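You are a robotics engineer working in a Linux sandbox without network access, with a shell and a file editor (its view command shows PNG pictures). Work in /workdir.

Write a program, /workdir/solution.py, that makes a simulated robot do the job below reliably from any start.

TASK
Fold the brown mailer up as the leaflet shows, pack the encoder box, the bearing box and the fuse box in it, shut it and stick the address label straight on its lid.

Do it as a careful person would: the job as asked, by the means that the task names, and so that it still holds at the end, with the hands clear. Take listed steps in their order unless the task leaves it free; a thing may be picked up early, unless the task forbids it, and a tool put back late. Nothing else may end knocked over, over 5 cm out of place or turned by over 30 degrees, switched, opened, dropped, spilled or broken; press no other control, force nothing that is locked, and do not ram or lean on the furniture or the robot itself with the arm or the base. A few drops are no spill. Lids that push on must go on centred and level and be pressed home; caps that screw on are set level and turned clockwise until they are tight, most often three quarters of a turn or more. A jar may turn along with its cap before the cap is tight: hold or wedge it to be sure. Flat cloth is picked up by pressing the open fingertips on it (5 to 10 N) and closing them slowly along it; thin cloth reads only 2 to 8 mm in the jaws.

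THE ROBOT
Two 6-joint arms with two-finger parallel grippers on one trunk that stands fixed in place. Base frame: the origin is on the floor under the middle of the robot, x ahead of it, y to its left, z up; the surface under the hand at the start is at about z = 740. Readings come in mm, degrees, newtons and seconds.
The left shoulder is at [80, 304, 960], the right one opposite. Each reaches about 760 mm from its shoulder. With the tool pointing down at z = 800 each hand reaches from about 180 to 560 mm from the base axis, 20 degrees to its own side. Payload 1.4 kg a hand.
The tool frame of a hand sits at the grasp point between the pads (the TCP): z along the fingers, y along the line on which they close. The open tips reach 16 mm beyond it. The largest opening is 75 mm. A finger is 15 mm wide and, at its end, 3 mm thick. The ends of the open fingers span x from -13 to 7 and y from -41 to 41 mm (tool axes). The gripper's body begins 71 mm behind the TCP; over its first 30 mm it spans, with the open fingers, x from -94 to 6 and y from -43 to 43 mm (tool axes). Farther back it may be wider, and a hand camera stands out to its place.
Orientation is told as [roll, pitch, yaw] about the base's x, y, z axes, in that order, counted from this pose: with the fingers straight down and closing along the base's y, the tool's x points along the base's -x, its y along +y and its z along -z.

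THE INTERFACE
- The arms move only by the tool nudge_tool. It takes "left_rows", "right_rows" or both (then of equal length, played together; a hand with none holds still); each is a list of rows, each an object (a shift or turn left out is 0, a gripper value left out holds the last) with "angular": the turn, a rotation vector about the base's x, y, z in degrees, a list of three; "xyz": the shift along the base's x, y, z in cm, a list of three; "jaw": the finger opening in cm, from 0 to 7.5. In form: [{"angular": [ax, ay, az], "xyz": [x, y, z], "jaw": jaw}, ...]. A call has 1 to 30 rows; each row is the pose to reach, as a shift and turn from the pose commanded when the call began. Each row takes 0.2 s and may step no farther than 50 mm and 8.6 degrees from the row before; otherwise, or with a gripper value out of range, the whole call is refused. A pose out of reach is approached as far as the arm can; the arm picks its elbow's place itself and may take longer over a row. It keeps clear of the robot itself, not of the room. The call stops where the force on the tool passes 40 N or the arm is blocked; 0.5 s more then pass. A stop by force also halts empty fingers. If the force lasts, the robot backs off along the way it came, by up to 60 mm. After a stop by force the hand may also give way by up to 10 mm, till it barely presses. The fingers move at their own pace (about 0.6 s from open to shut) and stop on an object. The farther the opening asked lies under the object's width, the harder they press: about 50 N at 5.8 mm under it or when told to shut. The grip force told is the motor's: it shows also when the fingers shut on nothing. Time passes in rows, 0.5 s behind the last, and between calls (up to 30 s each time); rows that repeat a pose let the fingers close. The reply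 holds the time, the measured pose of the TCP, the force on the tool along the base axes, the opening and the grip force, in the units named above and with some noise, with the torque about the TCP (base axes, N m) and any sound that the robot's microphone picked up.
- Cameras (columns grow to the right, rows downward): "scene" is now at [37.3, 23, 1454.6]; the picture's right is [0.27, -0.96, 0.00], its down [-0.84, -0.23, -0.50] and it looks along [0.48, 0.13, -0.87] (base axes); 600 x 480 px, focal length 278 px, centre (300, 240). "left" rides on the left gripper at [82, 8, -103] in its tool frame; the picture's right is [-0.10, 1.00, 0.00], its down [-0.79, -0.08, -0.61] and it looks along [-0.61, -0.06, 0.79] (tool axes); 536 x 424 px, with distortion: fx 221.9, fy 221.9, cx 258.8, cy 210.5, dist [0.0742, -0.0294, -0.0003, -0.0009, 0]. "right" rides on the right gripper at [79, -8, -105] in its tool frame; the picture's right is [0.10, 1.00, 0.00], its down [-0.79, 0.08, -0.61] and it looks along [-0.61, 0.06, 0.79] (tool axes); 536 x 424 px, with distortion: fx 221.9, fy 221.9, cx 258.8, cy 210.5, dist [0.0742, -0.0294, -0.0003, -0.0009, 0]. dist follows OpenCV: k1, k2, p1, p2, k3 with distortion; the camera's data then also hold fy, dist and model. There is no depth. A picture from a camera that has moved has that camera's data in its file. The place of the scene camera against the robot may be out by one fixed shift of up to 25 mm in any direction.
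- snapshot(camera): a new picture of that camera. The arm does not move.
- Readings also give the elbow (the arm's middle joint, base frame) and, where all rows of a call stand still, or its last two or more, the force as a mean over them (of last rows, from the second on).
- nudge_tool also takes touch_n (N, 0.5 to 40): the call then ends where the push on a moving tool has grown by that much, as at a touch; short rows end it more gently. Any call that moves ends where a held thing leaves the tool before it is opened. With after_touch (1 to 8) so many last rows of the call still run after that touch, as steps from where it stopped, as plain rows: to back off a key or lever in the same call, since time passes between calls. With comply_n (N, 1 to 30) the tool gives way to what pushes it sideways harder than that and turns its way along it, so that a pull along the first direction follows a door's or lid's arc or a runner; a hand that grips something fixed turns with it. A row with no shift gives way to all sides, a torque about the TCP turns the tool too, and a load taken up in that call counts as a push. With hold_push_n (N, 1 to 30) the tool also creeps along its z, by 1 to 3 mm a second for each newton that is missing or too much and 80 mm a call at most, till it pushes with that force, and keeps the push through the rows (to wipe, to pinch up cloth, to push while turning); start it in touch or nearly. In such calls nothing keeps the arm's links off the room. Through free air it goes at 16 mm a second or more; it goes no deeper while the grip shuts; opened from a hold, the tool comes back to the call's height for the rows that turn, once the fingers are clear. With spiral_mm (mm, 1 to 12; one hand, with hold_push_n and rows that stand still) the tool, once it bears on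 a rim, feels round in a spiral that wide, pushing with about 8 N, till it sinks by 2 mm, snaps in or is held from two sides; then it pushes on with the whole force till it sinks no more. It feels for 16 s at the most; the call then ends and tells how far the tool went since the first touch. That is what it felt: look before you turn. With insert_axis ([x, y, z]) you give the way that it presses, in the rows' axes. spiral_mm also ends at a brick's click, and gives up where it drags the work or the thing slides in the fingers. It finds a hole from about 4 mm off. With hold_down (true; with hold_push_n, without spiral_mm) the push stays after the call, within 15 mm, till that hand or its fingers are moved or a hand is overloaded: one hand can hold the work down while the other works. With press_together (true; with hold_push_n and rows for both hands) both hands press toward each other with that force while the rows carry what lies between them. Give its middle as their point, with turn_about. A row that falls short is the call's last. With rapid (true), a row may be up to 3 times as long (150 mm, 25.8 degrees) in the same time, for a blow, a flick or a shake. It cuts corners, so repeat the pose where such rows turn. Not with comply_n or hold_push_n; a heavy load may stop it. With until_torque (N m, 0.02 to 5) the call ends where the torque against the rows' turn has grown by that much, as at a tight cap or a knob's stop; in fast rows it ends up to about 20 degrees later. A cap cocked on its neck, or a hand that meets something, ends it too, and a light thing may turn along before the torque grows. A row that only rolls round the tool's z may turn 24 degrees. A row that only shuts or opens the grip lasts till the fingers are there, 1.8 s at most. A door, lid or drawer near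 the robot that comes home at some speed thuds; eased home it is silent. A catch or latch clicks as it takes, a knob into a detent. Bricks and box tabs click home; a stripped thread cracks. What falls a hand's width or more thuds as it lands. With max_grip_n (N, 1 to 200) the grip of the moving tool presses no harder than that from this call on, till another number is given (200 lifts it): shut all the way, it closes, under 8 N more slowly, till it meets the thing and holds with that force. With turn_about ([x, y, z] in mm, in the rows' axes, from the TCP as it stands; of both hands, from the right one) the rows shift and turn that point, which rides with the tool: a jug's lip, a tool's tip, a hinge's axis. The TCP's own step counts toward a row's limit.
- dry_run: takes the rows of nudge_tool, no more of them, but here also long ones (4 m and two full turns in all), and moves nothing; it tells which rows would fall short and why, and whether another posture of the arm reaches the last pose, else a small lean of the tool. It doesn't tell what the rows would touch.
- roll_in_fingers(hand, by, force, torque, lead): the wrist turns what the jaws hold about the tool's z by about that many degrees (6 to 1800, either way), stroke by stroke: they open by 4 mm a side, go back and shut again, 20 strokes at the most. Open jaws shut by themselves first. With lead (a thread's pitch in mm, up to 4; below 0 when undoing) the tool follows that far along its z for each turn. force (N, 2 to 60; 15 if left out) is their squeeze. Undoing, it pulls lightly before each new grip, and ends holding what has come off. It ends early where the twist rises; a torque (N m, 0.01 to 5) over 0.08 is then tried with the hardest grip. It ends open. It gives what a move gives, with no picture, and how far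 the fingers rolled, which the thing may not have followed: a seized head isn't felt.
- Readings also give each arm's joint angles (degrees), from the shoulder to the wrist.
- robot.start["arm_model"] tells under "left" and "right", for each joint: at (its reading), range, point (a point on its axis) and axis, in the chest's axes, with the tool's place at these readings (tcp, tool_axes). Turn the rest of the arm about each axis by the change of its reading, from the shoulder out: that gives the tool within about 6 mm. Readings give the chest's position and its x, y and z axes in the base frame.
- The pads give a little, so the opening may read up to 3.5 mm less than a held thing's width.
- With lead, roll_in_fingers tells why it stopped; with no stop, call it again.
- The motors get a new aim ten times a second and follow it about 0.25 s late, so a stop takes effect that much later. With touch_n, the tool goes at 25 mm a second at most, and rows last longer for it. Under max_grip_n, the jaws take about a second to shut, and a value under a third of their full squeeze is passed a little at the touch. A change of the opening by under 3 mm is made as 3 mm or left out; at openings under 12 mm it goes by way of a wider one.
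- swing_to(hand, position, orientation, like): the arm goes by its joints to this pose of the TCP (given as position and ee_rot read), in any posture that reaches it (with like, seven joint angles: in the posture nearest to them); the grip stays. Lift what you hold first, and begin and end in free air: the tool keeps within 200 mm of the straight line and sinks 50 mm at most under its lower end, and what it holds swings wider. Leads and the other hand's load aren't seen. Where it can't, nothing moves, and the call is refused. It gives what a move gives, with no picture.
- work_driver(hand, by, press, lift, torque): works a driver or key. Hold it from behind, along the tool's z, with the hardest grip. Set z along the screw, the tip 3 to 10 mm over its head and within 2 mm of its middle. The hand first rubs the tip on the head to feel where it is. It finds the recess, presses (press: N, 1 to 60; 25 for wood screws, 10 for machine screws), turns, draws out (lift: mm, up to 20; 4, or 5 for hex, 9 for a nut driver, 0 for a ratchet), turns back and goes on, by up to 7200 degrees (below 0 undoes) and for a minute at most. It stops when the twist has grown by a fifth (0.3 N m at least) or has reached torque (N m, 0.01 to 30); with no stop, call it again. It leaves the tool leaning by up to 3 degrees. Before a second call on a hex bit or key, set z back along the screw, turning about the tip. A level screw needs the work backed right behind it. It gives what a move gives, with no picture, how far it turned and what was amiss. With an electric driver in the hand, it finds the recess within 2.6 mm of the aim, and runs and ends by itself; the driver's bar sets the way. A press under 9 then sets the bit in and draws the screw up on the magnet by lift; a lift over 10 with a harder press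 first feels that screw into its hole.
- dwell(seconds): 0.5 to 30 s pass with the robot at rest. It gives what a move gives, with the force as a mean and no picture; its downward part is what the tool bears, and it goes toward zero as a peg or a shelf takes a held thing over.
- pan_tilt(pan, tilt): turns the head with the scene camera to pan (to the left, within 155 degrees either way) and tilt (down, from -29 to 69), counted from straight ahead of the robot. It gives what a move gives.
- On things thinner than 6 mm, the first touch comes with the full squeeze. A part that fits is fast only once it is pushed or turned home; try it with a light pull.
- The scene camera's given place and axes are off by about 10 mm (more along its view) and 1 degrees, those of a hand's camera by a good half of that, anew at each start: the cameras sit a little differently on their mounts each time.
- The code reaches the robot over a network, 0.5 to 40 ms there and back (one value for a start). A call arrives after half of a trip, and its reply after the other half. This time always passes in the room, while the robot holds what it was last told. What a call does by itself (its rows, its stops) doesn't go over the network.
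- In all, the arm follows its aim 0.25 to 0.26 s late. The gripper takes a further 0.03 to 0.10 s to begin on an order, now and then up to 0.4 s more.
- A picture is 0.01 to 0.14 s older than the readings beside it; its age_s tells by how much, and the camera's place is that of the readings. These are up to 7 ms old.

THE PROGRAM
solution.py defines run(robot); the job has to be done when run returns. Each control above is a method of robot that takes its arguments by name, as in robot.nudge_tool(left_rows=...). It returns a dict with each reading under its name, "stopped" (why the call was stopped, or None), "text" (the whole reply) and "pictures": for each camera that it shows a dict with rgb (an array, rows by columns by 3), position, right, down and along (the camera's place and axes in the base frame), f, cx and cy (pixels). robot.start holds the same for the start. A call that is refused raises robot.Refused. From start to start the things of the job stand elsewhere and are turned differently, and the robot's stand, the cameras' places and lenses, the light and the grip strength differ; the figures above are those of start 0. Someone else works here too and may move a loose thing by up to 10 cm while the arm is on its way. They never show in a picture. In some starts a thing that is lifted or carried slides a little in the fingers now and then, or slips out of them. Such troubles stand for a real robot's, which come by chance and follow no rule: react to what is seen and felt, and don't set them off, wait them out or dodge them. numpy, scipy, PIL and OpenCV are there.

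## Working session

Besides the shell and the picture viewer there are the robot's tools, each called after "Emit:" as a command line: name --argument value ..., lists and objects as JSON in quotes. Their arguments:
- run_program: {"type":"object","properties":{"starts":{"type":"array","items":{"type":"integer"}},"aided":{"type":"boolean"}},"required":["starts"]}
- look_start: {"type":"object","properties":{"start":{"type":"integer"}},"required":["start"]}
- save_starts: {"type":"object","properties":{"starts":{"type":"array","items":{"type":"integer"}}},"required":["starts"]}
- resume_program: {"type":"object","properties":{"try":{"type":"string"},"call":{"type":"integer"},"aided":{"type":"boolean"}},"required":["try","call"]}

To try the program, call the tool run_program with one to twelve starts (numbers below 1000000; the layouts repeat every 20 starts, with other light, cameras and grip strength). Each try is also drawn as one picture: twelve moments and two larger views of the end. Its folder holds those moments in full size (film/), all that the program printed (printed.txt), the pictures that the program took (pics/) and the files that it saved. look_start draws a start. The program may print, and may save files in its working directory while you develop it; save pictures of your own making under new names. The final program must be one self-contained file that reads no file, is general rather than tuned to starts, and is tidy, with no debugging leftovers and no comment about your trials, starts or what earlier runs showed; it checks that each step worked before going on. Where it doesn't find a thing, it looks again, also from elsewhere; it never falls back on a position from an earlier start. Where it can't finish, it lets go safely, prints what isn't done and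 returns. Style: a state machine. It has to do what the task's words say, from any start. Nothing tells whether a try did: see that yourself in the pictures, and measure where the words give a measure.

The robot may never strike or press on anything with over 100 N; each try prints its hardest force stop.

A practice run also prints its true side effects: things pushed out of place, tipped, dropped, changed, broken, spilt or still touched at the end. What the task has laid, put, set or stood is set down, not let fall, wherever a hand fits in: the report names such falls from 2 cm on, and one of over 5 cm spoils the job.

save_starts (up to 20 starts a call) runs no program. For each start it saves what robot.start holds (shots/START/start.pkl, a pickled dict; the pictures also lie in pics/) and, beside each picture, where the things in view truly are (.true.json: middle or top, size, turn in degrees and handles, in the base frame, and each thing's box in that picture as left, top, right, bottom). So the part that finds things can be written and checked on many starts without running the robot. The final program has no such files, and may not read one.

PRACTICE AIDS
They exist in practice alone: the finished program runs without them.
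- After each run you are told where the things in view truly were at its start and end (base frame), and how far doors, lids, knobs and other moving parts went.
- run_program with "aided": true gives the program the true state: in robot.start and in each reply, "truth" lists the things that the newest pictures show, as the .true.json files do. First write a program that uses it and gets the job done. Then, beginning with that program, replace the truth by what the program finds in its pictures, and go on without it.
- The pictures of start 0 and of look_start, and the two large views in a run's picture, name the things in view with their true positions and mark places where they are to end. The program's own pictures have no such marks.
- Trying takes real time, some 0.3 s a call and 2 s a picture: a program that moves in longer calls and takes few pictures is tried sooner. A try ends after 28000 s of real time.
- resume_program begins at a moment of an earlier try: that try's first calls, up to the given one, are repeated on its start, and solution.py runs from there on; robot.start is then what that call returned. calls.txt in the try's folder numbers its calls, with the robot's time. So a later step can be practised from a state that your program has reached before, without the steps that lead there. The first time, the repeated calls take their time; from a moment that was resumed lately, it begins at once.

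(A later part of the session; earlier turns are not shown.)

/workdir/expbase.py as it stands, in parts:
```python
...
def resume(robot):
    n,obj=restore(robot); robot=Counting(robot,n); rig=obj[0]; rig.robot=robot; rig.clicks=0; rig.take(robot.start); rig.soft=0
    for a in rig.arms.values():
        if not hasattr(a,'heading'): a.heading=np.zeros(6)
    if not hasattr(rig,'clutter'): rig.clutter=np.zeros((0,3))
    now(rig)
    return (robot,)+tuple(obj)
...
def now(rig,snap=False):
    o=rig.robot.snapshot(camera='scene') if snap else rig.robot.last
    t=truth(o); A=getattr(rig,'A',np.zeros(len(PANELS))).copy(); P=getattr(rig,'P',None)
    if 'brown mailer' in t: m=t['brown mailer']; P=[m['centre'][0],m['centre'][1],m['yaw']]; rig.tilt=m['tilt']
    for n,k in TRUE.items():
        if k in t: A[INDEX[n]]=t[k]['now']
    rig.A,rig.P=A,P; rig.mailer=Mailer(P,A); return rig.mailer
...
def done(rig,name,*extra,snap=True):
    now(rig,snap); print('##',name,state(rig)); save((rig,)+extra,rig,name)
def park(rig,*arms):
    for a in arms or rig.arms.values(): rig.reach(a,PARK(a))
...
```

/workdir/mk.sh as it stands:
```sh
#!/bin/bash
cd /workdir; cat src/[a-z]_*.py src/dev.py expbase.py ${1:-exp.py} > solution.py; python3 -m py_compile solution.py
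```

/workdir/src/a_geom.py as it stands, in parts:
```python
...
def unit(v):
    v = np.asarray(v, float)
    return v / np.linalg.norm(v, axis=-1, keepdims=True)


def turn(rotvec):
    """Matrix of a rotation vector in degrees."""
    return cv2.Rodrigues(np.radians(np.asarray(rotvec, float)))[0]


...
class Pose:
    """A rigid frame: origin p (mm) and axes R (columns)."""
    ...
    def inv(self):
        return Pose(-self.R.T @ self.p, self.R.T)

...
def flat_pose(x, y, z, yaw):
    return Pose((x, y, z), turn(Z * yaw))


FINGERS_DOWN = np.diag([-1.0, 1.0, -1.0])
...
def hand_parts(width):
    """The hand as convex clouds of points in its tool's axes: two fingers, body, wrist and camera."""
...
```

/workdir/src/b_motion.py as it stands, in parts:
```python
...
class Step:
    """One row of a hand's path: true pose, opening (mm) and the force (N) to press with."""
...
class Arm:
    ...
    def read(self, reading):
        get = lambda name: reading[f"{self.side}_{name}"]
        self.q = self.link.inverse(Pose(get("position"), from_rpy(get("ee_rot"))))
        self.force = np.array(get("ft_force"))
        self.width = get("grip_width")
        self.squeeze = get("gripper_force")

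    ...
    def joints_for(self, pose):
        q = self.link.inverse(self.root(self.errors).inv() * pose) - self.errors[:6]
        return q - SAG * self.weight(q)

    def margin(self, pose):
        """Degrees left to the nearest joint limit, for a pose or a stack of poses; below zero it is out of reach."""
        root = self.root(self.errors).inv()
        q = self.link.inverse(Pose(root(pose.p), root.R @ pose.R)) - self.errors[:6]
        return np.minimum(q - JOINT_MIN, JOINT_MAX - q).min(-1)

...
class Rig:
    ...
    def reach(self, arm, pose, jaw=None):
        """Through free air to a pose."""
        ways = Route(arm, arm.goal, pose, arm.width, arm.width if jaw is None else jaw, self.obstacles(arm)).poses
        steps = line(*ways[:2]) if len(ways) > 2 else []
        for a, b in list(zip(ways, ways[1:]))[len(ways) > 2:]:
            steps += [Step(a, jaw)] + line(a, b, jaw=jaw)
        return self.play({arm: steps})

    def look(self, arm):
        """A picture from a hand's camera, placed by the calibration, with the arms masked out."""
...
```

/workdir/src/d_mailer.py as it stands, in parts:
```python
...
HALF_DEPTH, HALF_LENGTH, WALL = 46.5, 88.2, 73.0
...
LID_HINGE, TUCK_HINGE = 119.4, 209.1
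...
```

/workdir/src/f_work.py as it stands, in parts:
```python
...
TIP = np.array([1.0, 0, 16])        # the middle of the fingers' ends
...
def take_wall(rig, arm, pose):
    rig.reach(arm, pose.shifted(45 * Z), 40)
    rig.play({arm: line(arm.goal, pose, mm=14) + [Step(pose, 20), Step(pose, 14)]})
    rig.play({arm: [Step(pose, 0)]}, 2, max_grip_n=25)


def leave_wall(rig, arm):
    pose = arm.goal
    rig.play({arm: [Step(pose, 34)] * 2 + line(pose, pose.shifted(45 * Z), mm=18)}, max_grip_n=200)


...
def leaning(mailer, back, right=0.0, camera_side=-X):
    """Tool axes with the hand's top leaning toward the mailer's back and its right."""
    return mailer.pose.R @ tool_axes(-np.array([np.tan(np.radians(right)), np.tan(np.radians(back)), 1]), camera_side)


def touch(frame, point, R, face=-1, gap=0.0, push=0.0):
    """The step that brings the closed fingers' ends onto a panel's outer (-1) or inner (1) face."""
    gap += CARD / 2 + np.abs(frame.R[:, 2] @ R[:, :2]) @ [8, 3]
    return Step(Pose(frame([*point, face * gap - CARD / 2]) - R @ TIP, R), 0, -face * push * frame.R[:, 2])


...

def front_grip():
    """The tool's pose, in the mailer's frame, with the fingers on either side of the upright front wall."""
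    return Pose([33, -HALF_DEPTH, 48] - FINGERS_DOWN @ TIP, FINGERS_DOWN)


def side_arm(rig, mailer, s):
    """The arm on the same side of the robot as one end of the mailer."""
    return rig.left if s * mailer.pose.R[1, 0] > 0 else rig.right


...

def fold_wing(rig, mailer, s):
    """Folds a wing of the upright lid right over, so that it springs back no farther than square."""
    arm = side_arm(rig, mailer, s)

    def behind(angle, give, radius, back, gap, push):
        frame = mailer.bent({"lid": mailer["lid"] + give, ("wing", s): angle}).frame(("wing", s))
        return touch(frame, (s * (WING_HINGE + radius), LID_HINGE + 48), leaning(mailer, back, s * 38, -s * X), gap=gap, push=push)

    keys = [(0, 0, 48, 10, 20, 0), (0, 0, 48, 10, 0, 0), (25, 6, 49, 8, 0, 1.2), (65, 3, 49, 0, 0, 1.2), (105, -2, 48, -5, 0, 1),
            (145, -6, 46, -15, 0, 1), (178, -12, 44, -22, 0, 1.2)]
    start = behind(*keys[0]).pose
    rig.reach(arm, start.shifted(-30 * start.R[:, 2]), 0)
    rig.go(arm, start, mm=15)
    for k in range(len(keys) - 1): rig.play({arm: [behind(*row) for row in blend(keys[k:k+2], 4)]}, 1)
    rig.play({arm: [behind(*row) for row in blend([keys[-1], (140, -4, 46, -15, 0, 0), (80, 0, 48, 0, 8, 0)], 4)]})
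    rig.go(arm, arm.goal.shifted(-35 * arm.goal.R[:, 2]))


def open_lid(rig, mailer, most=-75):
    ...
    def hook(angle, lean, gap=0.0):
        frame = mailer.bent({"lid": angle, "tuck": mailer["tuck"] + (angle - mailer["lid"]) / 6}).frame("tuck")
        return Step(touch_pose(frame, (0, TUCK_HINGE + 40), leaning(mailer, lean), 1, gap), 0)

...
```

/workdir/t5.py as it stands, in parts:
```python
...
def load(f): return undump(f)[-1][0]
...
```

```bash
cd /workdir; cat src/dev.py expbase.py exp.py; cat vt.py p.sh; ls runs | tail -15
```

```text
import pickle, os, glob
np.set_printoptions(precision=1, suppress=True, linewidth=200)
def truth(o): return {t['name'].replace('brown mailer ',''):t for t in o.get('truth',[])}
def mailer_truth(o):
    t=truth(o)['brown mailer']; return flat_pose(t['centre'][0],t['centre'][1],743,t['yaw'])
def strip(o): return {k:v for k,v in o.items() if k not in('pictures',)}
SHORT={'front wall':'F','back wall':'B','lid':'Lid','tuck flap':'T'}
for s_ in SIDES:
    for a_,b_ in (('outer wall','o'),('wall top','t'),('inner wall','i'),('front ear','fe'),('back ear','be'),('lid wing','w')): SHORT[f'{s_} {a_}']=s_[0].upper()+b_
def angles(o):
    t=truth(o); m=t.get('brown mailer')
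    return (f"M{[round(x) for x in m['centre']]} {m['yaw']:.0f} t{m['tilt']:.0f} " if m else '')+' '.join(f"{v}={t[k]['now']:.0f}" for k,v in SHORT.items() if k in t and abs(t[k]['now'])>0.6)
class Counting:
    def __init__(s,robot,n=0): s._r=robot; s.n=n; s.start=robot.start; s.Refused=robot.Refused; s.last=robot.start
    def __getattr__(s,name):
        f=getattr(s._r,name)
        def call(**k):
            s.n+=1; o=f(**k); s.last=o
            for ln in o['text'].split('\n'):
                if any(w in ln.lower() for w in('sound','click','thud','heard')): print('   SOUND',s.n,ln[:150])
            return o
        return call
def save(obj,rig,name):
    r=rig.robot; rig.robot=None; rep=rig.reply; rig.reply=strip(rep)
    dump((r.n,r.last['clock'] if 'clock' in r.last else rep['clock'],rep['left_position'],rep['right_position'],obj),f'ck_{r.n}_{name}.pkl'); rig.robot=r; rig.reply=rep; print(f'== checkpoint {name}: call {r.n} t={rep["clock"]}')
class Pk(pickle.Pickler):
    def persistent_id(s,o): return o.__name__ if isinstance(o,type) and globals().get(o.__name__) is o and o.__module__==Pose.__module__ else None
class Unp(pickle.Unpickler):
    def persistent_load(s,n): return globals()[n]
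def dump(o,f):
    with open(f,'wb') as h: Pk(h).dump(o)
def undump(f): return Unp(open(f,'rb')).load()
def restore(robot):
    """the newest checkpoint whose clock and hands match robot.start"""
    st=robot.start
    if st.get('clock',1)==0: return None
    best=None
    for f in sorted(glob.glob('/workdir/runs/*/ck_*.pkl'),key=os.path.getmtime,reverse=True)[:150]:
        try: n,t,l,r,obj=Unp(open(f,'rb')).load()
        except Exception: continue
        e=np.abs(np.r_[l,r]-np.r_[st['left_position'],st['right_position']]).max()+min(abs(st['clock']-t),5)
        if best is None or e<best[0]-.3: best=e,f,n,obj
    print('restored',best[1],round(best[0],1)); return best[2:]
import inspect
def quick_cal(rig,blank):
    park={a:Pose([330,-a.link.sign*330,930],from_rpy([0,-10,0])) for a in rig.arms.values()}
    rig.play({a:line(a.goal,park[a]) for a in park}); S=[]
    for a in park:
        s=-a.link.sign
        for yaw,tx,ty,d in ((0,0,0,290),(-45,0,-25,230),(-100,15,0,290),(-90,-30,-15,200),(-20,-35,0,230),(30,0,-15,260),(0,-10,10,190)):
            R=turn([tx*s,ty,0])@turn(Z*s*yaw)@FINGERS_DOWN
            cam=blank.pose([0,30,0])-R@unit([-.3,0,.95])*d; P=Pose(cam-R@[82,0,-103],R)
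            P.p[2]=max(P.p[2],815)
            while a.margin(P)<4: P=Pose(P.p+unit(a.link.root-P.p)*[3,3,0],turn(np.cross(P.R[:,2],unit((P.p-a.link.root)*[1,1,0])))@P.R)
            rig.go(a,P,settle=2); v=rig.look(a); v.doubt=np.array([12.]*3+[4.]*3); S.append(Sighting(a,v,blank))
        rig.go(a,park[a],settle=0)
        a.cast=float(np.median([x.view.cast for x in S if x.arm is a]))
    print([x.agreeing for x in S])
    B,e=calibrate(list(park),[x for x in S if x.agreeing>70],blank); print('cal',B.place,e)
    for a in park: print(a.errors)
    return B
def to_truth(rig,B,M):
    G=M*B.pose.inv()
    for a in rig.arms.values():
        T=G*a.root(a.errors); a.errors[9:12]=rotvec(T.R); a.errors[6:9]=T(a.link.root)-a.link.root; a.goal=a.pose
def resume(robot):
    n,obj=restore(robot); robot=Counting(robot,n); rig=obj[0]; rig.robot=robot; rig.clicks=0; rig.take(robot.start); rig.soft=0
    for a in rig.arms.values():
        if not hasattr(a,'heading'): a.heading=np.zeros(6)
    if not hasattr(rig,'clutter'): rig.clutter=np.zeros((0,3))
    now(rig)
    return (robot,)+tuple(obj)
PARK=lambda a:Pose([330,-a.link.sign*330,930],from_rpy([0,-10,0]))
TRUE={('wall',-1):'front wall',('wall',1):'back wall','lid':'lid','tuck':'tuck flap'}
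for s_,n_ in((-1,'left'),(1,'right')): TRUE.update({('outer',s_):n_+' outer wall',('top',s_):n_+' wall top',('inner',s_):n_+' inner wall',('ear',s_,-1):n_+' front ear',('ear',s_,1):n_+' back ear',('wing',s_):n_+' lid wing'})
def now(rig,snap=False):
    o=rig.robot.snapshot(camera='scene') if snap else rig.robot.last
    t=truth(o); A=getattr(rig,'A',np.zeros(len(PANELS))).copy(); P=getattr(rig,'P',None)
    if 'brown mailer' in t: m=t['brown mailer']; P=[m['centre'][0],m['centre'][1],m['yaw']]; rig.tilt=m['tilt']
    for n,k in TRUE.items():
        if k in t: A[INDEX[n]]=t[k]['now']
    rig.A,rig.P=A,P; rig.mailer=Mailer(P,A); return rig.mailer
def state(rig,only=False):
    m=now(rig); old=getattr(rig,'shown',np.zeros(len(PANELS))); rig.shown=np.where((np.abs(m.angles-old)>.9)|(not only),m.angles,old)
    return f'M{np.round(m.place)} '+(f't{rig.tilt:.0f} ' if getattr(rig,'tilt',0)>.9 else '')+' '.join(f'{SHORT[k]}={m[n]:.0f}' for n,k in TRUE.items() if (abs(m[n]-old[INDEX[n]])>.9 if only else abs(m[n])>.6))
_play=Rig.play
def _shown(self,paths,settle=0,**k):
    fs=[f for f in inspect.stack(0)[1:5] if f.function not in('play','go')]; tag=fs[0].function
    for a,st in paths.items():
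        m=min(a.margin(s.pose) for s in st)
        if m<1: print('OUT OF REACH',tag,a.side,round(m,1),st[-1].pose.p,[a.joints_for(s.pose) for s in st if a.margin(s.pose)==m][0])
        if m<-5: raise SystemExit
    ok=_play(self,paths,settle,**k); M=now(self).pose
    if tag not in QUIET or not ok:
        print(f'[{self.robot.n}] {tag}: '+''.join(f'{a.side[0]}{M.inv()(a.pose(TIP))} e{a.pose.minus(a.goal)[:3]@M.R} w{a.width:.0f} ' for a in paths)+state(self,True)+(''.join(f' |{a.side[0]} '+touching(self.mailer,a.pose,a.width,skip=a not in paths) for a in self.arms.values()) if TOUCH else ''))
    if not ok and not self.soft: raise SystemExit
    return ok
QUIET={'reach','rise'}; TOUCH=[]
Rig.play=_shown
def done(rig,name,*extra,snap=True):
    now(rig,snap); print('##',name,state(rig)); save((rig,)+extra,rig,name)
def park(rig,*arms):
    for a in arms or rig.arms.values(): rig.reach(a,PARK(a))
def run(robot):
    try: main(robot)
    except SystemExit: print('aborted')
DEEP=cv2.distanceTransform((PANEL_MAP>=0).astype('u1'),cv2.DIST_L2,5)/2
def depth(p): i=np.clip((np.asarray(p)[...,:2]+300)*2,0,1199).astype(int); return DEEP[i[...,1],i[...,0]]
def upright(arm,p,lean=10,back=8):
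    R=turn(X*lean*arm.link.sign)@turn(-Y*back)@FINGERS_DOWN; return Pose(p-R@TIP,R)
def drag(rig,m,to,N=7):
    T=flat_pose(to[0],to[1],743,to[2]); d=T.minus(m.pose); n=int(max(abs(d[5])/5,np.linalg.norm(d[:3])/14))+1
    way=[m.pose.nudged(d*k/n) for k in range(n+1)]
    g=np.array([(u,v,0) for u in range(-230,231,10) for v in range(-110,271,10)],float); g=g[depth(g)>16]
    mid=way[n//2]; c=mid([0,25,0]); pts={}
    for a in (rig.left,rig.right):
        want=c+Y*-a.link.sign*125; want[0]=np.clip(want[0],385,430)
        pts[a]=g[np.argmin(np.linalg.norm(mid(g)-want,axis=1))]
    tr={a:[upright(a,w(pts[a])) for w in way] for a in pts}
    rig.play({a:line(a.goal,t[0].shifted(Z*70),jaw=0) for a,t in tr.items()})
    rig.play({a:line(a.goal,t[0].shifted(Z*12))+line(t[0].shifted(Z*12),t[0].shifted(-Z*2),mm=6)+[Step(t[0].shifted(-Z*2),push=-Z*N)] for a,t in tr.items()},settle=1)
    rig.play({a:[Step(q.shifted(-Z*2),push=-Z*N+unit(q.p-p.p)*N*.5) for p,q in zip(t,t[1:])] for a,t in tr.items()},settle=1)
    rig.play({a:[Step(a.pose,push=-Z*N)]*2+[Step(a.pose)]+line(a.pose,a.pose.shifted(Z*70)) for a in tr})
BOXES={'encoder box':(85,52),'bearing box':(75,48),'fuse box':(65,42)}
def above(arm,p,yaw,lean=0):
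    az=np.degrees(np.arctan2(*(p-arm.link.root)[1::-1])); yaw=az+wrap(yaw-az,180)
    R=turn(Z*yaw)@FINGERS_DOWN; P=Pose(p-R@TIP,R); way=unit((p-arm.link.root)*[1,1,0])
    for t in range(0,41,2):
        Rt=turn(np.cross(way,Z)*t)@R; P=Pose(p-Rt@TIP,Rt)
        if min(arm.margin(P),arm.margin(P.shifted(Z*60)))>3: break
    return P
def pick(rig,arm,name):
    t=truth(rig.robot.snapshot(camera='scene'))[name]; P=above(arm,np.array([*t['centre'][:2],743.]),t['yaw'])
    rig.play({arm:line(arm.goal,P.shifted(Z*60),jaw=75)+line(P.shifted(Z*60),P,mm=15)},settle=1)
    rig.play({arm:[Step(P,jaw=BOXES[name][1]+6)]*2}); rig.play({arm:[Step(P,jaw=0)]},settle=4,max_grip_n=15); print('picked',name,arm.width,arm.squeeze)
    rig.go(arm,P.shifted(Z*60),mm=20); return P
def put(rig,arm,P):
    rig.play({arm:line(arm.goal,P.shifted(Z*50))+line(P.shifted(Z*50),P.shifted(-Z*2),mm=12)},settle=1)
    rig.play({arm:[Step(P,jaw=min(75,arm.width+15))]*2+line(P,P.shifted(Z*60),mm=20)},max_grip_n=200)
def tab(rig,s):
    m=now(rig); a=[m[(k,s)] for k in('outer','top','inner')]; p=m.pose.inv()(m.frame(('inner',s))([s*239.4,0,-1.5]))
    return f'ang{np.array(a)} end u{abs(p[0]):.1f} z{p[2]:.1f}'
_g=np.array([(u,v,-1.5) for u in np.arange(-243,244,5.) for v in np.arange(-119,276,5.)]); _o=PANEL_MAP[((_g[:,1]+300)*2).astype(int),((_g[:,0]+300)*2).astype(int)]
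FINE,FINE_PANEL=np.vstack([_g[_o>=0],RIM]),np.r_[_o[_o>=0],RIM_PANEL]
def touching(m,pose,w,lim=2,skip=0):
    q=pose.inv()(m.locate(FINE,FINE_PANEL)); out=[]
    for nm,h in zip(('f-','f+','body','wrist','cam'),hand_faces(round(w))):
        if skip and nm[0]=='f': continue
        d=(q@h[:,:3].T+h[:,3]).max(1)-1.5
        for i in np.unique(FINE_PANEL[d<lim]):
            k=np.nonzero(FINE_PANEL==i)[0]; k=k[d[k].argmin()]
            out.append(f"{nm}:{SHORT[TRUE[PANELS[i].name]] if i else 'floor'}{d[k]:.0f}@{q[k].round().astype(int).tolist()}".replace(' ',''))
    return ' '.join(out)
def main(robot):
    robot,rig,*_=resume(robot); L,R=rig.left,rig.right
    TOUCH.append(1)
    set_walls(rig,now(rig)); park(rig,R); done(rig,'formed'); m=now(rig)
    take_wall(rig,L,m.pose*front_grip()); lift_over(rig,L,m.pose,flat_pose(400,40,743,88),15); leave_wall(rig,L); done(rig,'turned')
    hold_side(rig,now(rig),-1)
    fold_wing(rig,now(rig),1); done(rig,'w1')
    let_go(rig,R); hold_side(rig,now(rig),1)
    fold_wing(rig,now(rig),-1); done(rig,'w2')
from solution import *
import json,time,sys
def lv(f):
    f=f.replace('.png','').replace('.json',''); d=json.load(open(f+'.json')); d['rgb']=cv2.imread(f+'.png')[...,::-1].copy(); return View(d)
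def last(k=-1): return sorted(glob.glob('/workdir/runs/*'))[k]
def sheet(ims,cols,out='v/a.png',scale=1):
    h=max(i.shape[0] for i in ims); w=max(i.shape[1] for i in ims)
    ims=[np.pad(i,((0,h-i.shape[0]),(0,w-i.shape[1]),(0,0))) for i in ims]
    while len(ims)%cols: ims.append(ims[0]*0)
    S=np.vstack([np.hstack(ims[i:i+cols]) for i in range(0,len(ims),cols)])
    cv2.imwrite(out,cv2.resize(S,None,fx=scale,fy=scale,interpolation=cv2.INTER_AREA if scale<1 else cv2.INTER_CUBIC)[...,::-1])
def gam(i,g=.7): return (255*(i/255.)**g).astype('u1')
def pic(f,crop=(130,90,470,360)):
    im=gam(cv2.imread(f)[...,::-1])
    if 'scene' in f: im=cv2.resize(im[crop[1]:crop[3],crop[0]:crop[2]],(536,424),interpolation=cv2.INTER_CUBIC)
    else: im=im[::-1,::-1]
    im=np.ascontiguousarray(im); cv2.putText(im,os.path.basename(f)[:-4],(4,416),0,.55,(255,255,0),2); return im
if __name__=='__main__':
    # vt.py run from to [cols] [scale]
    a=sys.argv; d=last() if a[1]=='.' else glob.glob(f'/workdir/runs/{a[1]}*')[0]
    fs=[f for f in sorted(glob.glob(d+'/pics/*.png'),key=lambda f:int(os.path.basename(f).split('_')[0])) if int(a[2])<=int(os.path.basename(f).split('_')[0])<=int(a[3])]
    print(len(fs)); sheet([pic(f) for f in fs],int(a[4]) if len(a)>4 else 3,scale=float(a[5]) if len(a)>5 else .8)
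def tru(s):
    o={}
    for c in('left','right','scene'):
        d=json.load(open(f'/workdir/shots/{s}/pics/000_{c}.true.json')); o.update({t['name']:t for t in d['things']})
    return o
#!/bin/bash
# p.sh [n lines] : printed text of the newest run without the holder's column
d=$(ls -d runs/*|tail -1); sed -E "s/\| ${H:-r} tip[^|]*//" $d/printed.txt | head -${1:-100}
110_start4
111_start4
112_start4
113_start4
114_start4
115_start4
116_start4
117_start4
118_start4
119_start4
120_start4
121_start4
122_start4
123_start4
124_start4
```

```bash
cd /workdir; ls v | head -50; ls runs/124_start4 runs/124_start4/pics runs/124_start4/film | head -60; cat runs/124_start4/printed.txt | cut -c1-220
```

```text
a.png
b.png
mosaic.png
sc0.png
sc12.png
sc18.png
sc6.png
runs/124_start4:
calls.txt
ck_244_formed.pkl
ck_251_turned.pkl
ck_264_w1.pkl
film
film.png
pics
printed.txt
solution.py

runs/124_start4/film:
00_419s.png
01_419s.png
02_419s.png
03_443s.png
04_443s.png
05_445s.png
06_445s.png
07_461s.png
08_461s.png
09_482s.png
10_482s.png
11_483s.png

runs/124_start4/pics:
291_scene.json
291_scene.png
306_scene.json
306_scene.png
313_scene.json
313_scene.png
326_scene.json
326_scene.png
restored /workdir/runs/116_start4/ck_230_yaw0.pkl 0.3
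[232] press: r[-31.5  19.5  -0.6] e[-1.4  1.4  2.4] w0 M[376.  64.   0.]  |l  |r f-:floor-2@[-8,-3,15] f+:floor0@[-8,1,18]
[234] set_walls: l[-28.   87.3  43.9] e[1.8 1.8 5.4] w0 M[376.  63.   0.] B=55 Lid=16 |l f-:B1@[-21,-9,5] f-:Lid1@[-21,-9,5] body:Lid-4@[-90,-41,-63] body:T1@[-94,-47,-75] |r 
[235] set_walls: l[-29.9  61.4  51. ] e[ 0.1  5.1 -1.9] w0 M[376.  63.   0.] B=78 Lid=5 Lo=90 Lt=86 Li=93 Lfe=89 Lbe=89 Ri=89 |l f-:B0@[4,-3,18] f+:B2@[9,-3,18] |r 
[236] set_walls: l[-29.6  60.7  49.9] e[ 0.4  9.3 -3.3] w0 M[376.  63.   0.] Ri=91 |l f-:B-1@[5,-3,17] f+:B2@[10,-3,17] |r 
[237] let_go: r[-26.3  26.2  30.5] e[4.3 0.6 1. ] w0 M[376.  58.   1.] Ri=92 |l  |r 
[239] set_walls: r[-34.7 -86.8  29.7] e[-2.1 -1.9 -0.8] w0 M[377.  58.   1.] B=79 Rbe=89 |l  |r f+:F-5@[0,6,-6]
[240] set_walls: r[-32.  -67.1  46.6] e[-0.1 -5.  -4.7] w0 M[378.  64.   0.] t6 F=59 B=91 Rfe=89 |l  |r f-:F-5@[2,-3,-1] f+:F1@[-18,-2,-5]
[241] set_walls: l[-29.8  54.   52. ] e[-0.7  0.7 -1.4] w0 r[-31.1 -52.7  52.8] e[-2.1 -0.5 -0.1] w0 M[375.  61.   0.] t6 F=78 |l  |r f-:F-3@[-7,-3,11] f+:F-5@[-20,4,-1]
[242] set_walls: l[-26.9 103.3  53.1] e[ 1.9  2.  -0.3] w0 r[-29.3 -99.2  52.2] e[-0.4 -0.  -1.3] w0 M[375.  63.   0.] F=79 |l  |r 
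## formed M[375.  63.   0.] F=79 B=91 Lid=4 T=20 Lo=90 Lt=87 Li=93 Lfe=89 Lbe=89 Ro=88 Rt=89 Ri=92 Rfe=89 Rbe=89
== checkpoint formed: call 244 t=445.3
[246] take_wall: l[ 32.8 -46.5  48.2] e[-0.2  0.   0.2] w14 M[375.  63.   0.] F=89 Ro=90 Rt=88 |l  |r 
[247] take_wall: l[ 33.  -48.5  48.1] e[-0.   0.   0.1] w3 M[375.  65.   0.]  |l f-:F1@[-33,1,-7] f+:F-2@[7,2,13] |r 
[248] lift_over: l[ 31.6 -46.7  59.8] e[-1.4 -0.3 -3.2] w3 M[400.  40.  88.] t1  |l f-:F-0@[7,0,5] f+:F0@[-22,0,5] |r 
[249] lift_over: l[ 32.  -47.2  48.7] e[-1.1 -1.1  0.7] w3 M[401.  39.  89.] F=90 |l f-:F1@[8,1,-6] f+:F-1@[-29,1,-6] |r 
[250] leave_wall: l[ 32.2 -46.4  93.7] e[-0.9 -0.3  0.7] w34 M[401.  39.  89.]  |l  |r 
## turned M[401.  39.  89.] F=90 B=91 Lid=4 T=20 Lo=90 Lt=87 Li=93 Lfe=89 Lbe=89 Ro=90 Rt=88 Ri=92 Rfe=89 Rbe=89
== checkpoint turned: call 251 t=460.9
[253] press: r[-84.8 -15.5  72.7] e[-0.8  4.2  0.7] w0 M[401.  39.  89.]  |l  |r f-:Lo-3@[-3,-2,15] f-:Lt-3@[-3,-2,15] f-:Li1@[3,-2,18] f+:Lo-2@[-3,2,15] f+:Lt-2@[-3,2,15] f+:Li1@[3,3,18] cam:T-1@[102,-29,-90]
[255] fold_wing: l[125.7  69.9 120.9] e[ 0.8  3.9 -0.6] w0 M[400.  39.  89.] B=90 Lid=3 |l  |r 
[256] fold_wing: l[125.1  46.7 120.3] e[0.2 0.7 0.6] w0 M[400.  39.  89.]  |l f-:Rw-4@[-6,-5,-1] f+:Rw0@[-9,-1,18] |r 
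[257] fold_wing: l[117.9  38.5 115.7] e[0.3 0.5 0.2] w0 M[408.  42.  84.] t1 Rw=7 |l f-:Rw-6@[-1,-6,-8] f+:Rw-3@[3,1,15] |r 
[258] fold_wing: l[ 91.2  42.6 112.8] e[-0.7  1.7 -0.4] w0 M[422.  45.  76.] t1 Rw=2 |l f-:Rw-9@[-7,-8,-23] f+:Rw-3@[3,1,11] |r 
[259] fold_wing: l[ 66.   43.6 115.6] e[ 7.   5.3 -1.1] w0 M[427.  44.  73.] t8 Rw=5 |l f-:Lid-4@[-8,-2,10] f-:Rw-10@[-4,-8,-28] f+:Lid-3@[5,1,10] f+:Rw-1@[6,-1,-8] |r 
[260] fold_wing: l[ 33.2  49.2 127.9] e[11. -4.  8.] w0 M[430.  43.  70.] t21 Rw=14 |l f-:Lid-9@[-3,-11,-34] f-:T-9@[-2,-10,-33] f-:Rw-5@[-12,-14,-31] f+:Lid1@[10,-3,2] |r 
[261] fold_wing: l[-61.5 124.6 127.8] e[-6.   1.5  7.8] w0 M[470.  -2.  32.] t66 B=91 Lid=5 Rw=2 |l  |r 
[262] fold_wing: l[ 21.  155.3 115.9] e[0.2 0.7 0.6] w0 M[470.  -2.  32.] t66  |l  |r 
[263] fold_wing: l[ 38.2 171.3 145.5] e[ 5.2 -1.1  2.6] w0 M[470.  -2.  32.] t66  |l  |r 
## w1 M[470.  -2.  32.] t66 F=90 B=91 Lid=5 T=19 Lo=90 Lt=88 Li=92 Lfe=89 Lbe=89 Ro=90 Rt=88 Ri=91 Rfe=89 Rbe=89 Rw=2
== checkpoint w1: call 264 t=482.1
[265] let_go: r[-102.5  -20.    60.6] e[ 4.6 -1.2  3.7] w0 M[470.  -2.  32.] t66  |l  |r cam:T-4@[107,-6,-96]
OUT OF REACH reach left -139.2 [560.3  30.8 855.5] [  16.9   84.3 -124.1  110.    62.8   45. ]
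aborted
```

View /workdir/start0/pics/000_scene.png

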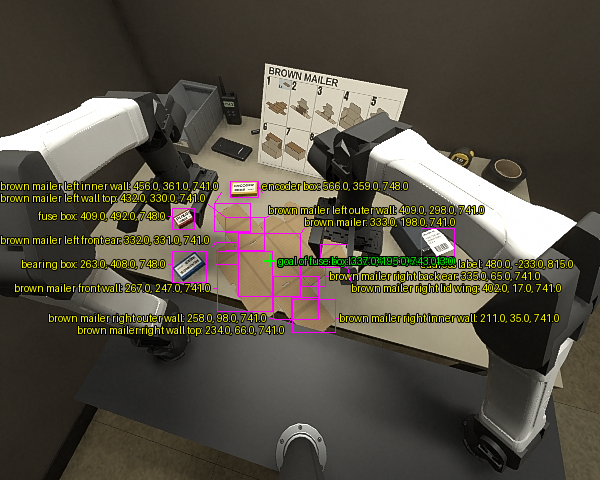

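```bash
cd /workdir; python3 - <<'E'
import re
s=open('src/f_work.py').read()
s=s.replace('''def front_grip():
    """The tool's pose, in the mailer's frame, with the fingers on either side of the upright front wall."""
    return Pose([33, -HALF_DEPTH, 48] - FINGERS_DOWN @ TIP, FINGERS_DOWN)
''','''def front_grip(u=33.0, lean=0.0):
    """The tool's pose, in the mailer's frame, with the fingers on either side of the upright front wall."""
    R = turn(Y * lean) @ FINGERS_DOWN
    return Pose([u, -HALF_DEPTH, 50] - R @ TIP, R)
''')
s=s.replace('''        return Step(touch_pose(frame, (0, TUCK_HINGE + 40), leaning(mailer, lean), 1, gap), 0)''','''        return touch(frame, (0, TUCK_HINGE + 40), leaning(mailer, lean), 1, gap)''')
s=s.replace('''def fold_wing(rig, mailer, s):
    """Folds a wing of the upright lid right over, so that it springs back no farther than square."""
    arm = side_arm(rig, mailer, s)
''','''def fold_wing(rig, mailer, s):
    """Folds a wing of the upright lid right over, so that it springs back no farther than square."""
    arm = rig.left
''')
open('src/f_work.py','w').write(s)
E
cat > exp.py <<'E'
def main(robot):
    robot,rig,*_=resume(robot); L,R=rig.left,rig.right
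    TOUCH.append(1)
    park(rig,L); m=now(rig)
    take_wall(rig,R,m.pose*front_grip(-45,-20)); done(rig,'held')
    fold_wing(rig,now(rig),1); done(rig,'w1')
E
./mk.sh
```

```text
(no output)
```

Emit:
resume_program --try "124_start4" --call 251 --aided true

```text
start 4: the program ran to its end; ended at 491 s after 16 calls; force stops 0; side effects: parcel front is still touched; picture: runs/125_start4/film.png
truly, at the start (base frame, mm): brown mailer middle [381.0, 39.0, 741.0], turned -94.0 degrees; encoder box middle [578.0, 373.0, 748.0], turned 28.0 degrees; brown mailer inside top [385.0, 39.0, 743.0], turned -94.0 degrees; bearing box middle [576.0, 457.0, 748.0], turned 180.0 degrees; fuse box middle [517.0, 258.0, 748.0], turned -120.0 degrees; address label middle [377.0, -287.0, 815.0], turned -67.0 degrees; label feeder middle [420.0, -268.0, 777.0], turned -67.0 degrees; brown mailer right inner wall middle [368.0, -165.0, 741.0], turned to -0.0 degrees (shut 90.0, open 0.0); brown mailer right wall top middle [371.0, -126.0, 741.0], turned to -0.0 degrees (shut 90.0, open 0.0); brown mailer right outer wall middle [373.0, -86.0, 741.0], turned to -0.0 degrees (shut 90.0, open 0.0); brown mailer right front ear middle [293.0, -61.0, 741.0], turned to -0.0 degrees (shut 90.0, open 0.0); brown mailer right back ear middle [456.0, -71.0, 741.0], turned to 0.0 degrees (shut 90.0, open 0.0); brown mailer left inner wall middle [394.0, 242.0, 741.0], turned to -0.0 degrees (shut 90.0, open 0.0); brown mailer right lid wing middle [537.0, -74.0, 741.0], turned to 0.0 degrees (shut 90.0, open 0.0)
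truly, at the end (base frame, mm): brown mailer middle [407.0, 36.0, 742.0], turned 90.0 degrees; encoder box middle [578.0, 373.0, 748.0], turned 28.0 degrees; brown mailer inside top [403.0, 36.0, 743.0], turned 90.0 degrees; bearing box middle [576.0, 457.0, 748.0], turned 180.0 degrees; fuse box middle [293.0, 559.0, 748.0], turned -154.0 degrees; brown mailer left wall top middle [406.0, -49.0, 815.0], turned to 87.0 degrees (shut 90.0, open 0.0); brown mailer front wall middle [453.0, 36.0, 778.0], turned to 90.8 degrees (shut 90.0, open 0.0); brown mailer left inner wall middle [407.0, -45.0, 779.0], turned to 92.4 degrees (shut 90.0, open 0.0); brown mailer left outer wall middle [406.0, -52.0, 778.0], turned to 89.6 degrees (shut 90.0, open 0.0); brown mailer right lid wing middle [388.0, 113.0, 857.0], turned to 91.6 degrees (shut 90.0, open 0.0); brown mailer left back ear middle [380.0, -49.0, 777.0], turned to 89.4 degrees (shut 90.0, open 0.0); brown mailer right wall top middle [408.0, 121.0, 815.0], turned to 87.8 degrees (shut 90.0, open 0.0); brown mailer back wall middle [360.0, 37.0, 778.0], turned to 89.2 degrees (shut 90.0, open 0.0); brown mailer lid middle [361.0, 37.0, 860.0], turned to 2.1 degrees (shut 90.0, open 0.0); brown mailer left lid wing middle [360.0, -67.0, 858.0], turned to 0.2 degrees (shut 90.0, open 0.0); brown mailer right inner wall middle [408.0, 118.0, 779.0], turned to 91.7 degrees (shut 90.0, open 0.0)
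truly, parts that move: brown mailer right inner wall turns from 90 (shut) to 0 (open) degrees: -0 at the start, -0 to 91.7 on the way, 91.7 at the end; brown mailer right wall top turns from 90 (shut) to 0 (open) degrees: -0 at the start, -0 to 87.8 on the way, 87.8 at the end; brown mailer right outer wall turns from 90 (shut) to 0 (open) degrees: -0 at the start, -0 to 89.6 on the way, 89.6 at the end; brown mailer right front ear turns from 90 (shut) to 0 (open) degrees: -0 at the start, -0 to 89.4 on the way, 89.4 at the end; brown mailer right back ear turns from 90 (shut) to 0 (open) degrees: 0 at the start, 0 to 89.4 on the way, 89.4 at the end; brown mailer left inner wall turns from 90 (shut) to 0 (open) degrees: -0 at the start, -0 to 95.1 on the way, 92.4 at the end; brown mailer right lid wing turns from 90 (shut) to 0 (open) degrees: 0 at the start, 0 to 172 on the way, 91.6 at the end; brown mailer tuck flap turns from 90 (shut) to 0 (open) degrees: 19.6 at the start, 19.4 to 19.6 on the way, 19.4 at the end
restored /workdir/runs/124_start4/ck_251_turned.pkl 0.9
[254] take_wall: r[-44.8 -42.6  51.4] e[0.2 3.7 1.4] w14 M[401.  39.  89.]  |l  |r f-:F2@[-5,-4,19]
[255] take_wall: r[-45.1 -45.5  50.8] e[0.7 3.1 0.8] w3 M[398.  39.  90.]  |l  |r f-:F-1@[7,-1,8] f+:F1@[-22,-1,3]
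## held M[398.  39.  90.] F=90 B=91 Lid=4 T=20 Lo=90 Lt=87 Li=92 Lfe=89 Lbe=89 Ro=90 Rt=88 Ri=92 Rfe=89 Rbe=89
== checkpoint held: call 256 t=474.1
[258] fold_wing: l[124.6  71.5 121.2] e[-0.4  3.2 -0.3] w0 M[399.  39.  90.]  |l  |r 
[259] fold_wing: l[124.6  48.6 119.8] e[-0.3  0.4  0.1] w0 M[399.  39.  90.]  |l f-:Rw0@[-15,-6,11] |r 
[260] fold_wing: l[123.2  30.4 114.8] e[ 0.   1.2 -0.7] w0 M[404.  39.  89.] Lid=8 Rw=12 |l f-:Rw-3@[-1,-2,14] f+:Rw-1@[3,-1,16] |r 
[261] fold_wing: l[110.   14.6 111.3] e[ 2.   3.1 -2. ] w0 M[409.  36.  89.] F=91 Rw=42 |l f-:Rw-1@[5,-2,16] f+:Rw1@[8,1,18] |r 
[262] fold_wing: l[ 79.6   8.8 114.5] e[ 4.1  1.6 -2.3] w0 M[409.  36.  89.] Rw=96 |l f-:Rw-1@[8,0,17] f+:Rw-1@[8,0,17] |r 
[263] fold_wing: l[ 48.9  25.9 117.5] e[ 3.1  0.1 -2.3] w0 M[408.  36.  89.] Lid=2 Rw=152 |l f-:Rw1@[3,1,18] f+:Rw-3@[6,2,14] |r 
[264] fold_wing: l[ 40.2  45.1 117.1] e[ 3.8 -7.4 -2.6] w0 M[407.  36.  90.] Lid=-2 Rw=172 |l f-:Lid-1@[-11,0,13] f-:Rw-3@[-4,-2,10] f+:Lid-8@[-22,6,-15] f+:T-4@[2,18,-41] f+:Rw-7@[-21,7,-16] |r 
[265] fold_wing: l[105.    7.5 115.9] e[0.8 1.2 0.4] w0 M[407.  36.  90.] Rw=92 |l  |r 
[266] fold_wing: l[127.9  -0.5 144.2] e[ 2.2 -6.2  1.1] w0 M[407.  36.  90.] B=89 Lid=2 |l  |r 
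## w1 M[407.  36.  90.] F=91 B=89 Lid=2 T=19 Lo=90 Lt=87 Li=92 Lfe=89 Lbe=89 Ro=90 Rt=88 Ri=92 Rfe=89 Rbe=89 Rw=92
== checkpoint w1: call 267 t=491.4
```

```bash
cd /workdir; python3 - <<'E'
import json
for s in (0,4,7):
    d=json.load(open(f'/workdir/shots/{s}/pics/000_scene.true.json'))
    for t in d['things']:
        if 'label' in t['name'] or 'goal' in t['name'] or 'inside' in t['name']: print(s,t)
    print([k for k in d if k!='things'])
E
cat > exp.py <<'E'
def main(robot):
    robot,rig,*_=resume(robot); L,R=rig.left,rig.right
    leave_wall(rig,R); park(rig,R); park(rig,L)
    lab=flat_pose(377,-287,815,-67)
    for eye,yaw in (([-60,0,110],0),([-30,-120,70],60),([-130,-40,40],0),([-20,130,60],-80)):
        c=lab.p+eye; along=unit(lab.p+[20,10,-15]-c)
        # camera axes
        right=unit(np.cross(Z,along)) if abs(along[2])<.95 else turn(Z*yaw)@Y
        C=Pose(c,np.column_stack([right,np.cross(along,right),along])); P=C*R.mount.inv()
        print(P.p,R.margin(P),R.joints_for(P))
        if R.margin(P)>2 and P(np.vstack(hand_parts(75)))[:,2].min()>835: rig.reach(R,P,75); rig.look(R)
    for tip,lean,yaw in (([-15,-10,25],0,20),([-60,-30,10],-25,20),([-20,-70,10],0,110),([-40,40,20],0,-60)):
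        Rr=turn(Z*yaw)@turn(Y*lean)@FINGERS_DOWN; P=Pose(lab.p+tip+Z*20,Rr); print(R.margin(P))
        if R.margin(P)>2: rig.reach(R,P,75); rig.look(R)
E
./mk.sh
```

```text
0 {'name': 'brown mailer inside', 'top': [337.0, 195.0, 743.0], 'size': [132.0, 66.0], 'yaw': -127.0}
0 {'name': 'address label', 'centre': [480.0, -233.0, 815.0], 'size': [55.0, 72.0, 0.0], 'yaw': -52.0, 'tilt': 0, 'foot_top_z': [815.0, 816.0], 'box': [421, 228, 454, 256]}
['time_s']
4 {'name': 'brown mailer inside', 'top': [385.0, 39.0, 743.0], 'size': [132.0, 66.0], 'yaw': -94.0}
4 {'name': 'address label', 'centre': [377.0, -287.0, 815.0], 'size': [55.0, 72.0, 0.0], 'yaw': -67.0, 'tilt': 0, 'foot_top_z': [815.0, 816.0], 'box': [403, 217, 439, 249]}
4 {'name': 'label feeder', 'centre': [420.0, -268.0, 777.0], 'size': [120.0, 118.0, 75.0], 'yaw': -67.0, 'tilt': 0, 'foot_top_z': [740.0, 815.0], 'box': [372, 192, 442, 254]}
['time_s']
7 {'name': 'brown mailer inside', 'top': [388.0, -93.0, 743.0], 'size': [132.0, 66.0], 'yaw': -105.0}
7 {'name': 'address label', 'centre': [585.0, -320.0, 815.0], 'size': [55.0, 72.0, 0.0], 'yaw': -125.0, 'tilt': 0, 'foot_top_z': [815.0, 816.0], 'box': [412, 185, 439, 206]}
['time_s']
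```

Emit:
resume_program --try "125_start4" --call 267 --aided true

```text
start 4: the program ran to its end; ended at 514 s after 11 calls; force stops 0; side effects: none; picture: runs/126_start4/film.png
truly, at the start (base frame, mm): brown mailer middle [381.0, 39.0, 741.0], turned -94.0 degrees; encoder box middle [578.0, 373.0, 748.0], turned 28.0 degrees; brown mailer inside top [385.0, 39.0, 743.0], turned -94.0 degrees; bearing box middle [576.0, 457.0, 748.0], turned 180.0 degrees; fuse box middle [517.0, 258.0, 748.0], turned -120.0 degrees; address label middle [377.0, -287.0, 815.0], turned -67.0 degrees; label feeder middle [420.0, -268.0, 777.0], turned -67.0 degrees; brown mailer right inner wall middle [368.0, -165.0, 741.0], turned to -0.0 degrees (shut 90.0, open 0.0); brown mailer right wall top middle [371.0, -126.0, 741.0], turned to -0.0 degrees (shut 90.0, open 0.0); brown mailer right outer wall middle [373.0, -86.0, 741.0], turned to -0.0 degrees (shut 90.0, open 0.0); brown mailer right front ear middle [293.0, -61.0, 741.0], turned to -0.0 degrees (shut 90.0, open 0.0); brown mailer right back ear middle [456.0, -71.0, 741.0], turned to 0.0 degrees (shut 90.0, open 0.0); brown mailer left inner wall middle [394.0, 242.0, 741.0], turned to -0.0 degrees (shut 90.0, open 0.0); brown mailer right lid wing middle [537.0, -74.0, 741.0], turned to 0.0 degrees (shut 90.0, open 0.0)
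truly, at the end (base frame, mm): brown mailer middle [407.0, 36.0, 741.0], turned 90.0 degrees; encoder box middle [578.0, 373.0, 748.0], turned 28.0 degrees; brown mailer inside top [403.0, 36.0, 743.0], turned 90.0 degrees; bearing box middle [576.0, 457.0, 748.0], turned 180.0 degrees; fuse box middle [293.0, 559.0, 748.0], turned -154.0 degrees; address label middle [377.0, -287.0, 815.0], turned -67.0 degrees; label feeder middle [420.0, -268.0, 777.0], turned -67.0 degrees; brown mailer left lid wing middle [360.0, -67.0, 858.0], turned to 0.2 degrees (shut 90.0, open 0.0); brown mailer left wall top middle [407.0, -49.0, 815.0], turned to 87.0 degrees (shut 90.0, open 0.0); brown mailer left outer wall middle [406.0, -52.0, 778.0], turned to 89.6 degrees (shut 90.0, open 0.0); brown mailer right lid wing middle [388.0, 113.0, 857.0], turned to 91.6 degrees (shut 90.0, open 0.0); brown mailer right wall top middle [408.0, 122.0, 815.0], turned to 87.8 degrees (shut 90.0, open 0.0); brown mailer right outer wall middle [408.0, 125.0, 778.0], turned to 89.6 degrees (shut 90.0, open 0.0); brown mailer right inner wall middle [408.0, 118.0, 779.0], turned to 91.7 degrees (shut 90.0, open 0.0); brown mailer right front ear middle [434.0, 121.0, 776.0], turned to 89.4 degrees (shut 90.0, open 0.0); brown mailer lid middle [361.0, 37.0, 859.0], turned to 2.1 degrees (shut 90.0, open 0.0)
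truly, parts that move: brown mailer right inner wall turns from 90 (shut) to 0 (open) degrees: -0 at the start, -0 to 91.7 on the way, 91.7 at the end; brown mailer right wall top turns from 90 (shut) to 0 (open) degrees: -0 at the start, -0 to 87.8 on the way, 87.8 at the end; brown mailer right outer wall turns from 90 (shut) to 0 (open) degrees: -0 at the start, -0 to 89.6 on the way, 89.6 at the end; brown mailer right front ear turns from 90 (shut) to 0 (open) degrees: -0 at the start, -0 to 89.4 on the way, 89.4 at the end; brown mailer right back ear turns from 90 (shut) to 0 (open) degrees: 0 at the start, 0 to 0 on the way, 0 at the end; brown mailer left inner wall turns from 90 (shut) to 0 (open) degrees: -0 at the start, -0 to -0 on the way, -0 at the end; brown mailer right lid wing turns from 90 (shut) to 0 (open) degrees: 0 at the start, 0 to 172 on the way, 91.6 at the end; brown mailer front wall turns from 90 (shut) to 0 (open) degrees: 90.1 at the start, 90.1 to 91 on the way, 90.8 at the end
restored /workdir/runs/125_start4/ck_267_w1.pkl 1.1
[268] leave_wall: r[-43.9 -43.8  96.8] e[-1.2 -3.8  1.8] w34 M[407.  36.  90.] 
[ 386.1 -278.1  813.9] 43.451342058119785 [  4.1  31.3 104.1  44.6  90.8   3.1]
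[ 386.6 -303.3  815.2] 51.0543707903112 [ -3.9  16.4 123.8  28.4  70.6 -65.6]
[ 363.9 -287.7  810.3] 25.282155266883308 [ -2.    0.8 149.6  -6.8  79.3 -11.1]
[ 392.7 -263.1  806.6] 30.499801126763217 [ 10.4  18.7 123.   30.  111.6  87.5]
42.26281420101625
28.261883798629412
5.166728241248251
45.65802119951186
```

```bash
cd /workdir; python3 vt.py . 0 9999 2 1.3
```

```text
5
```

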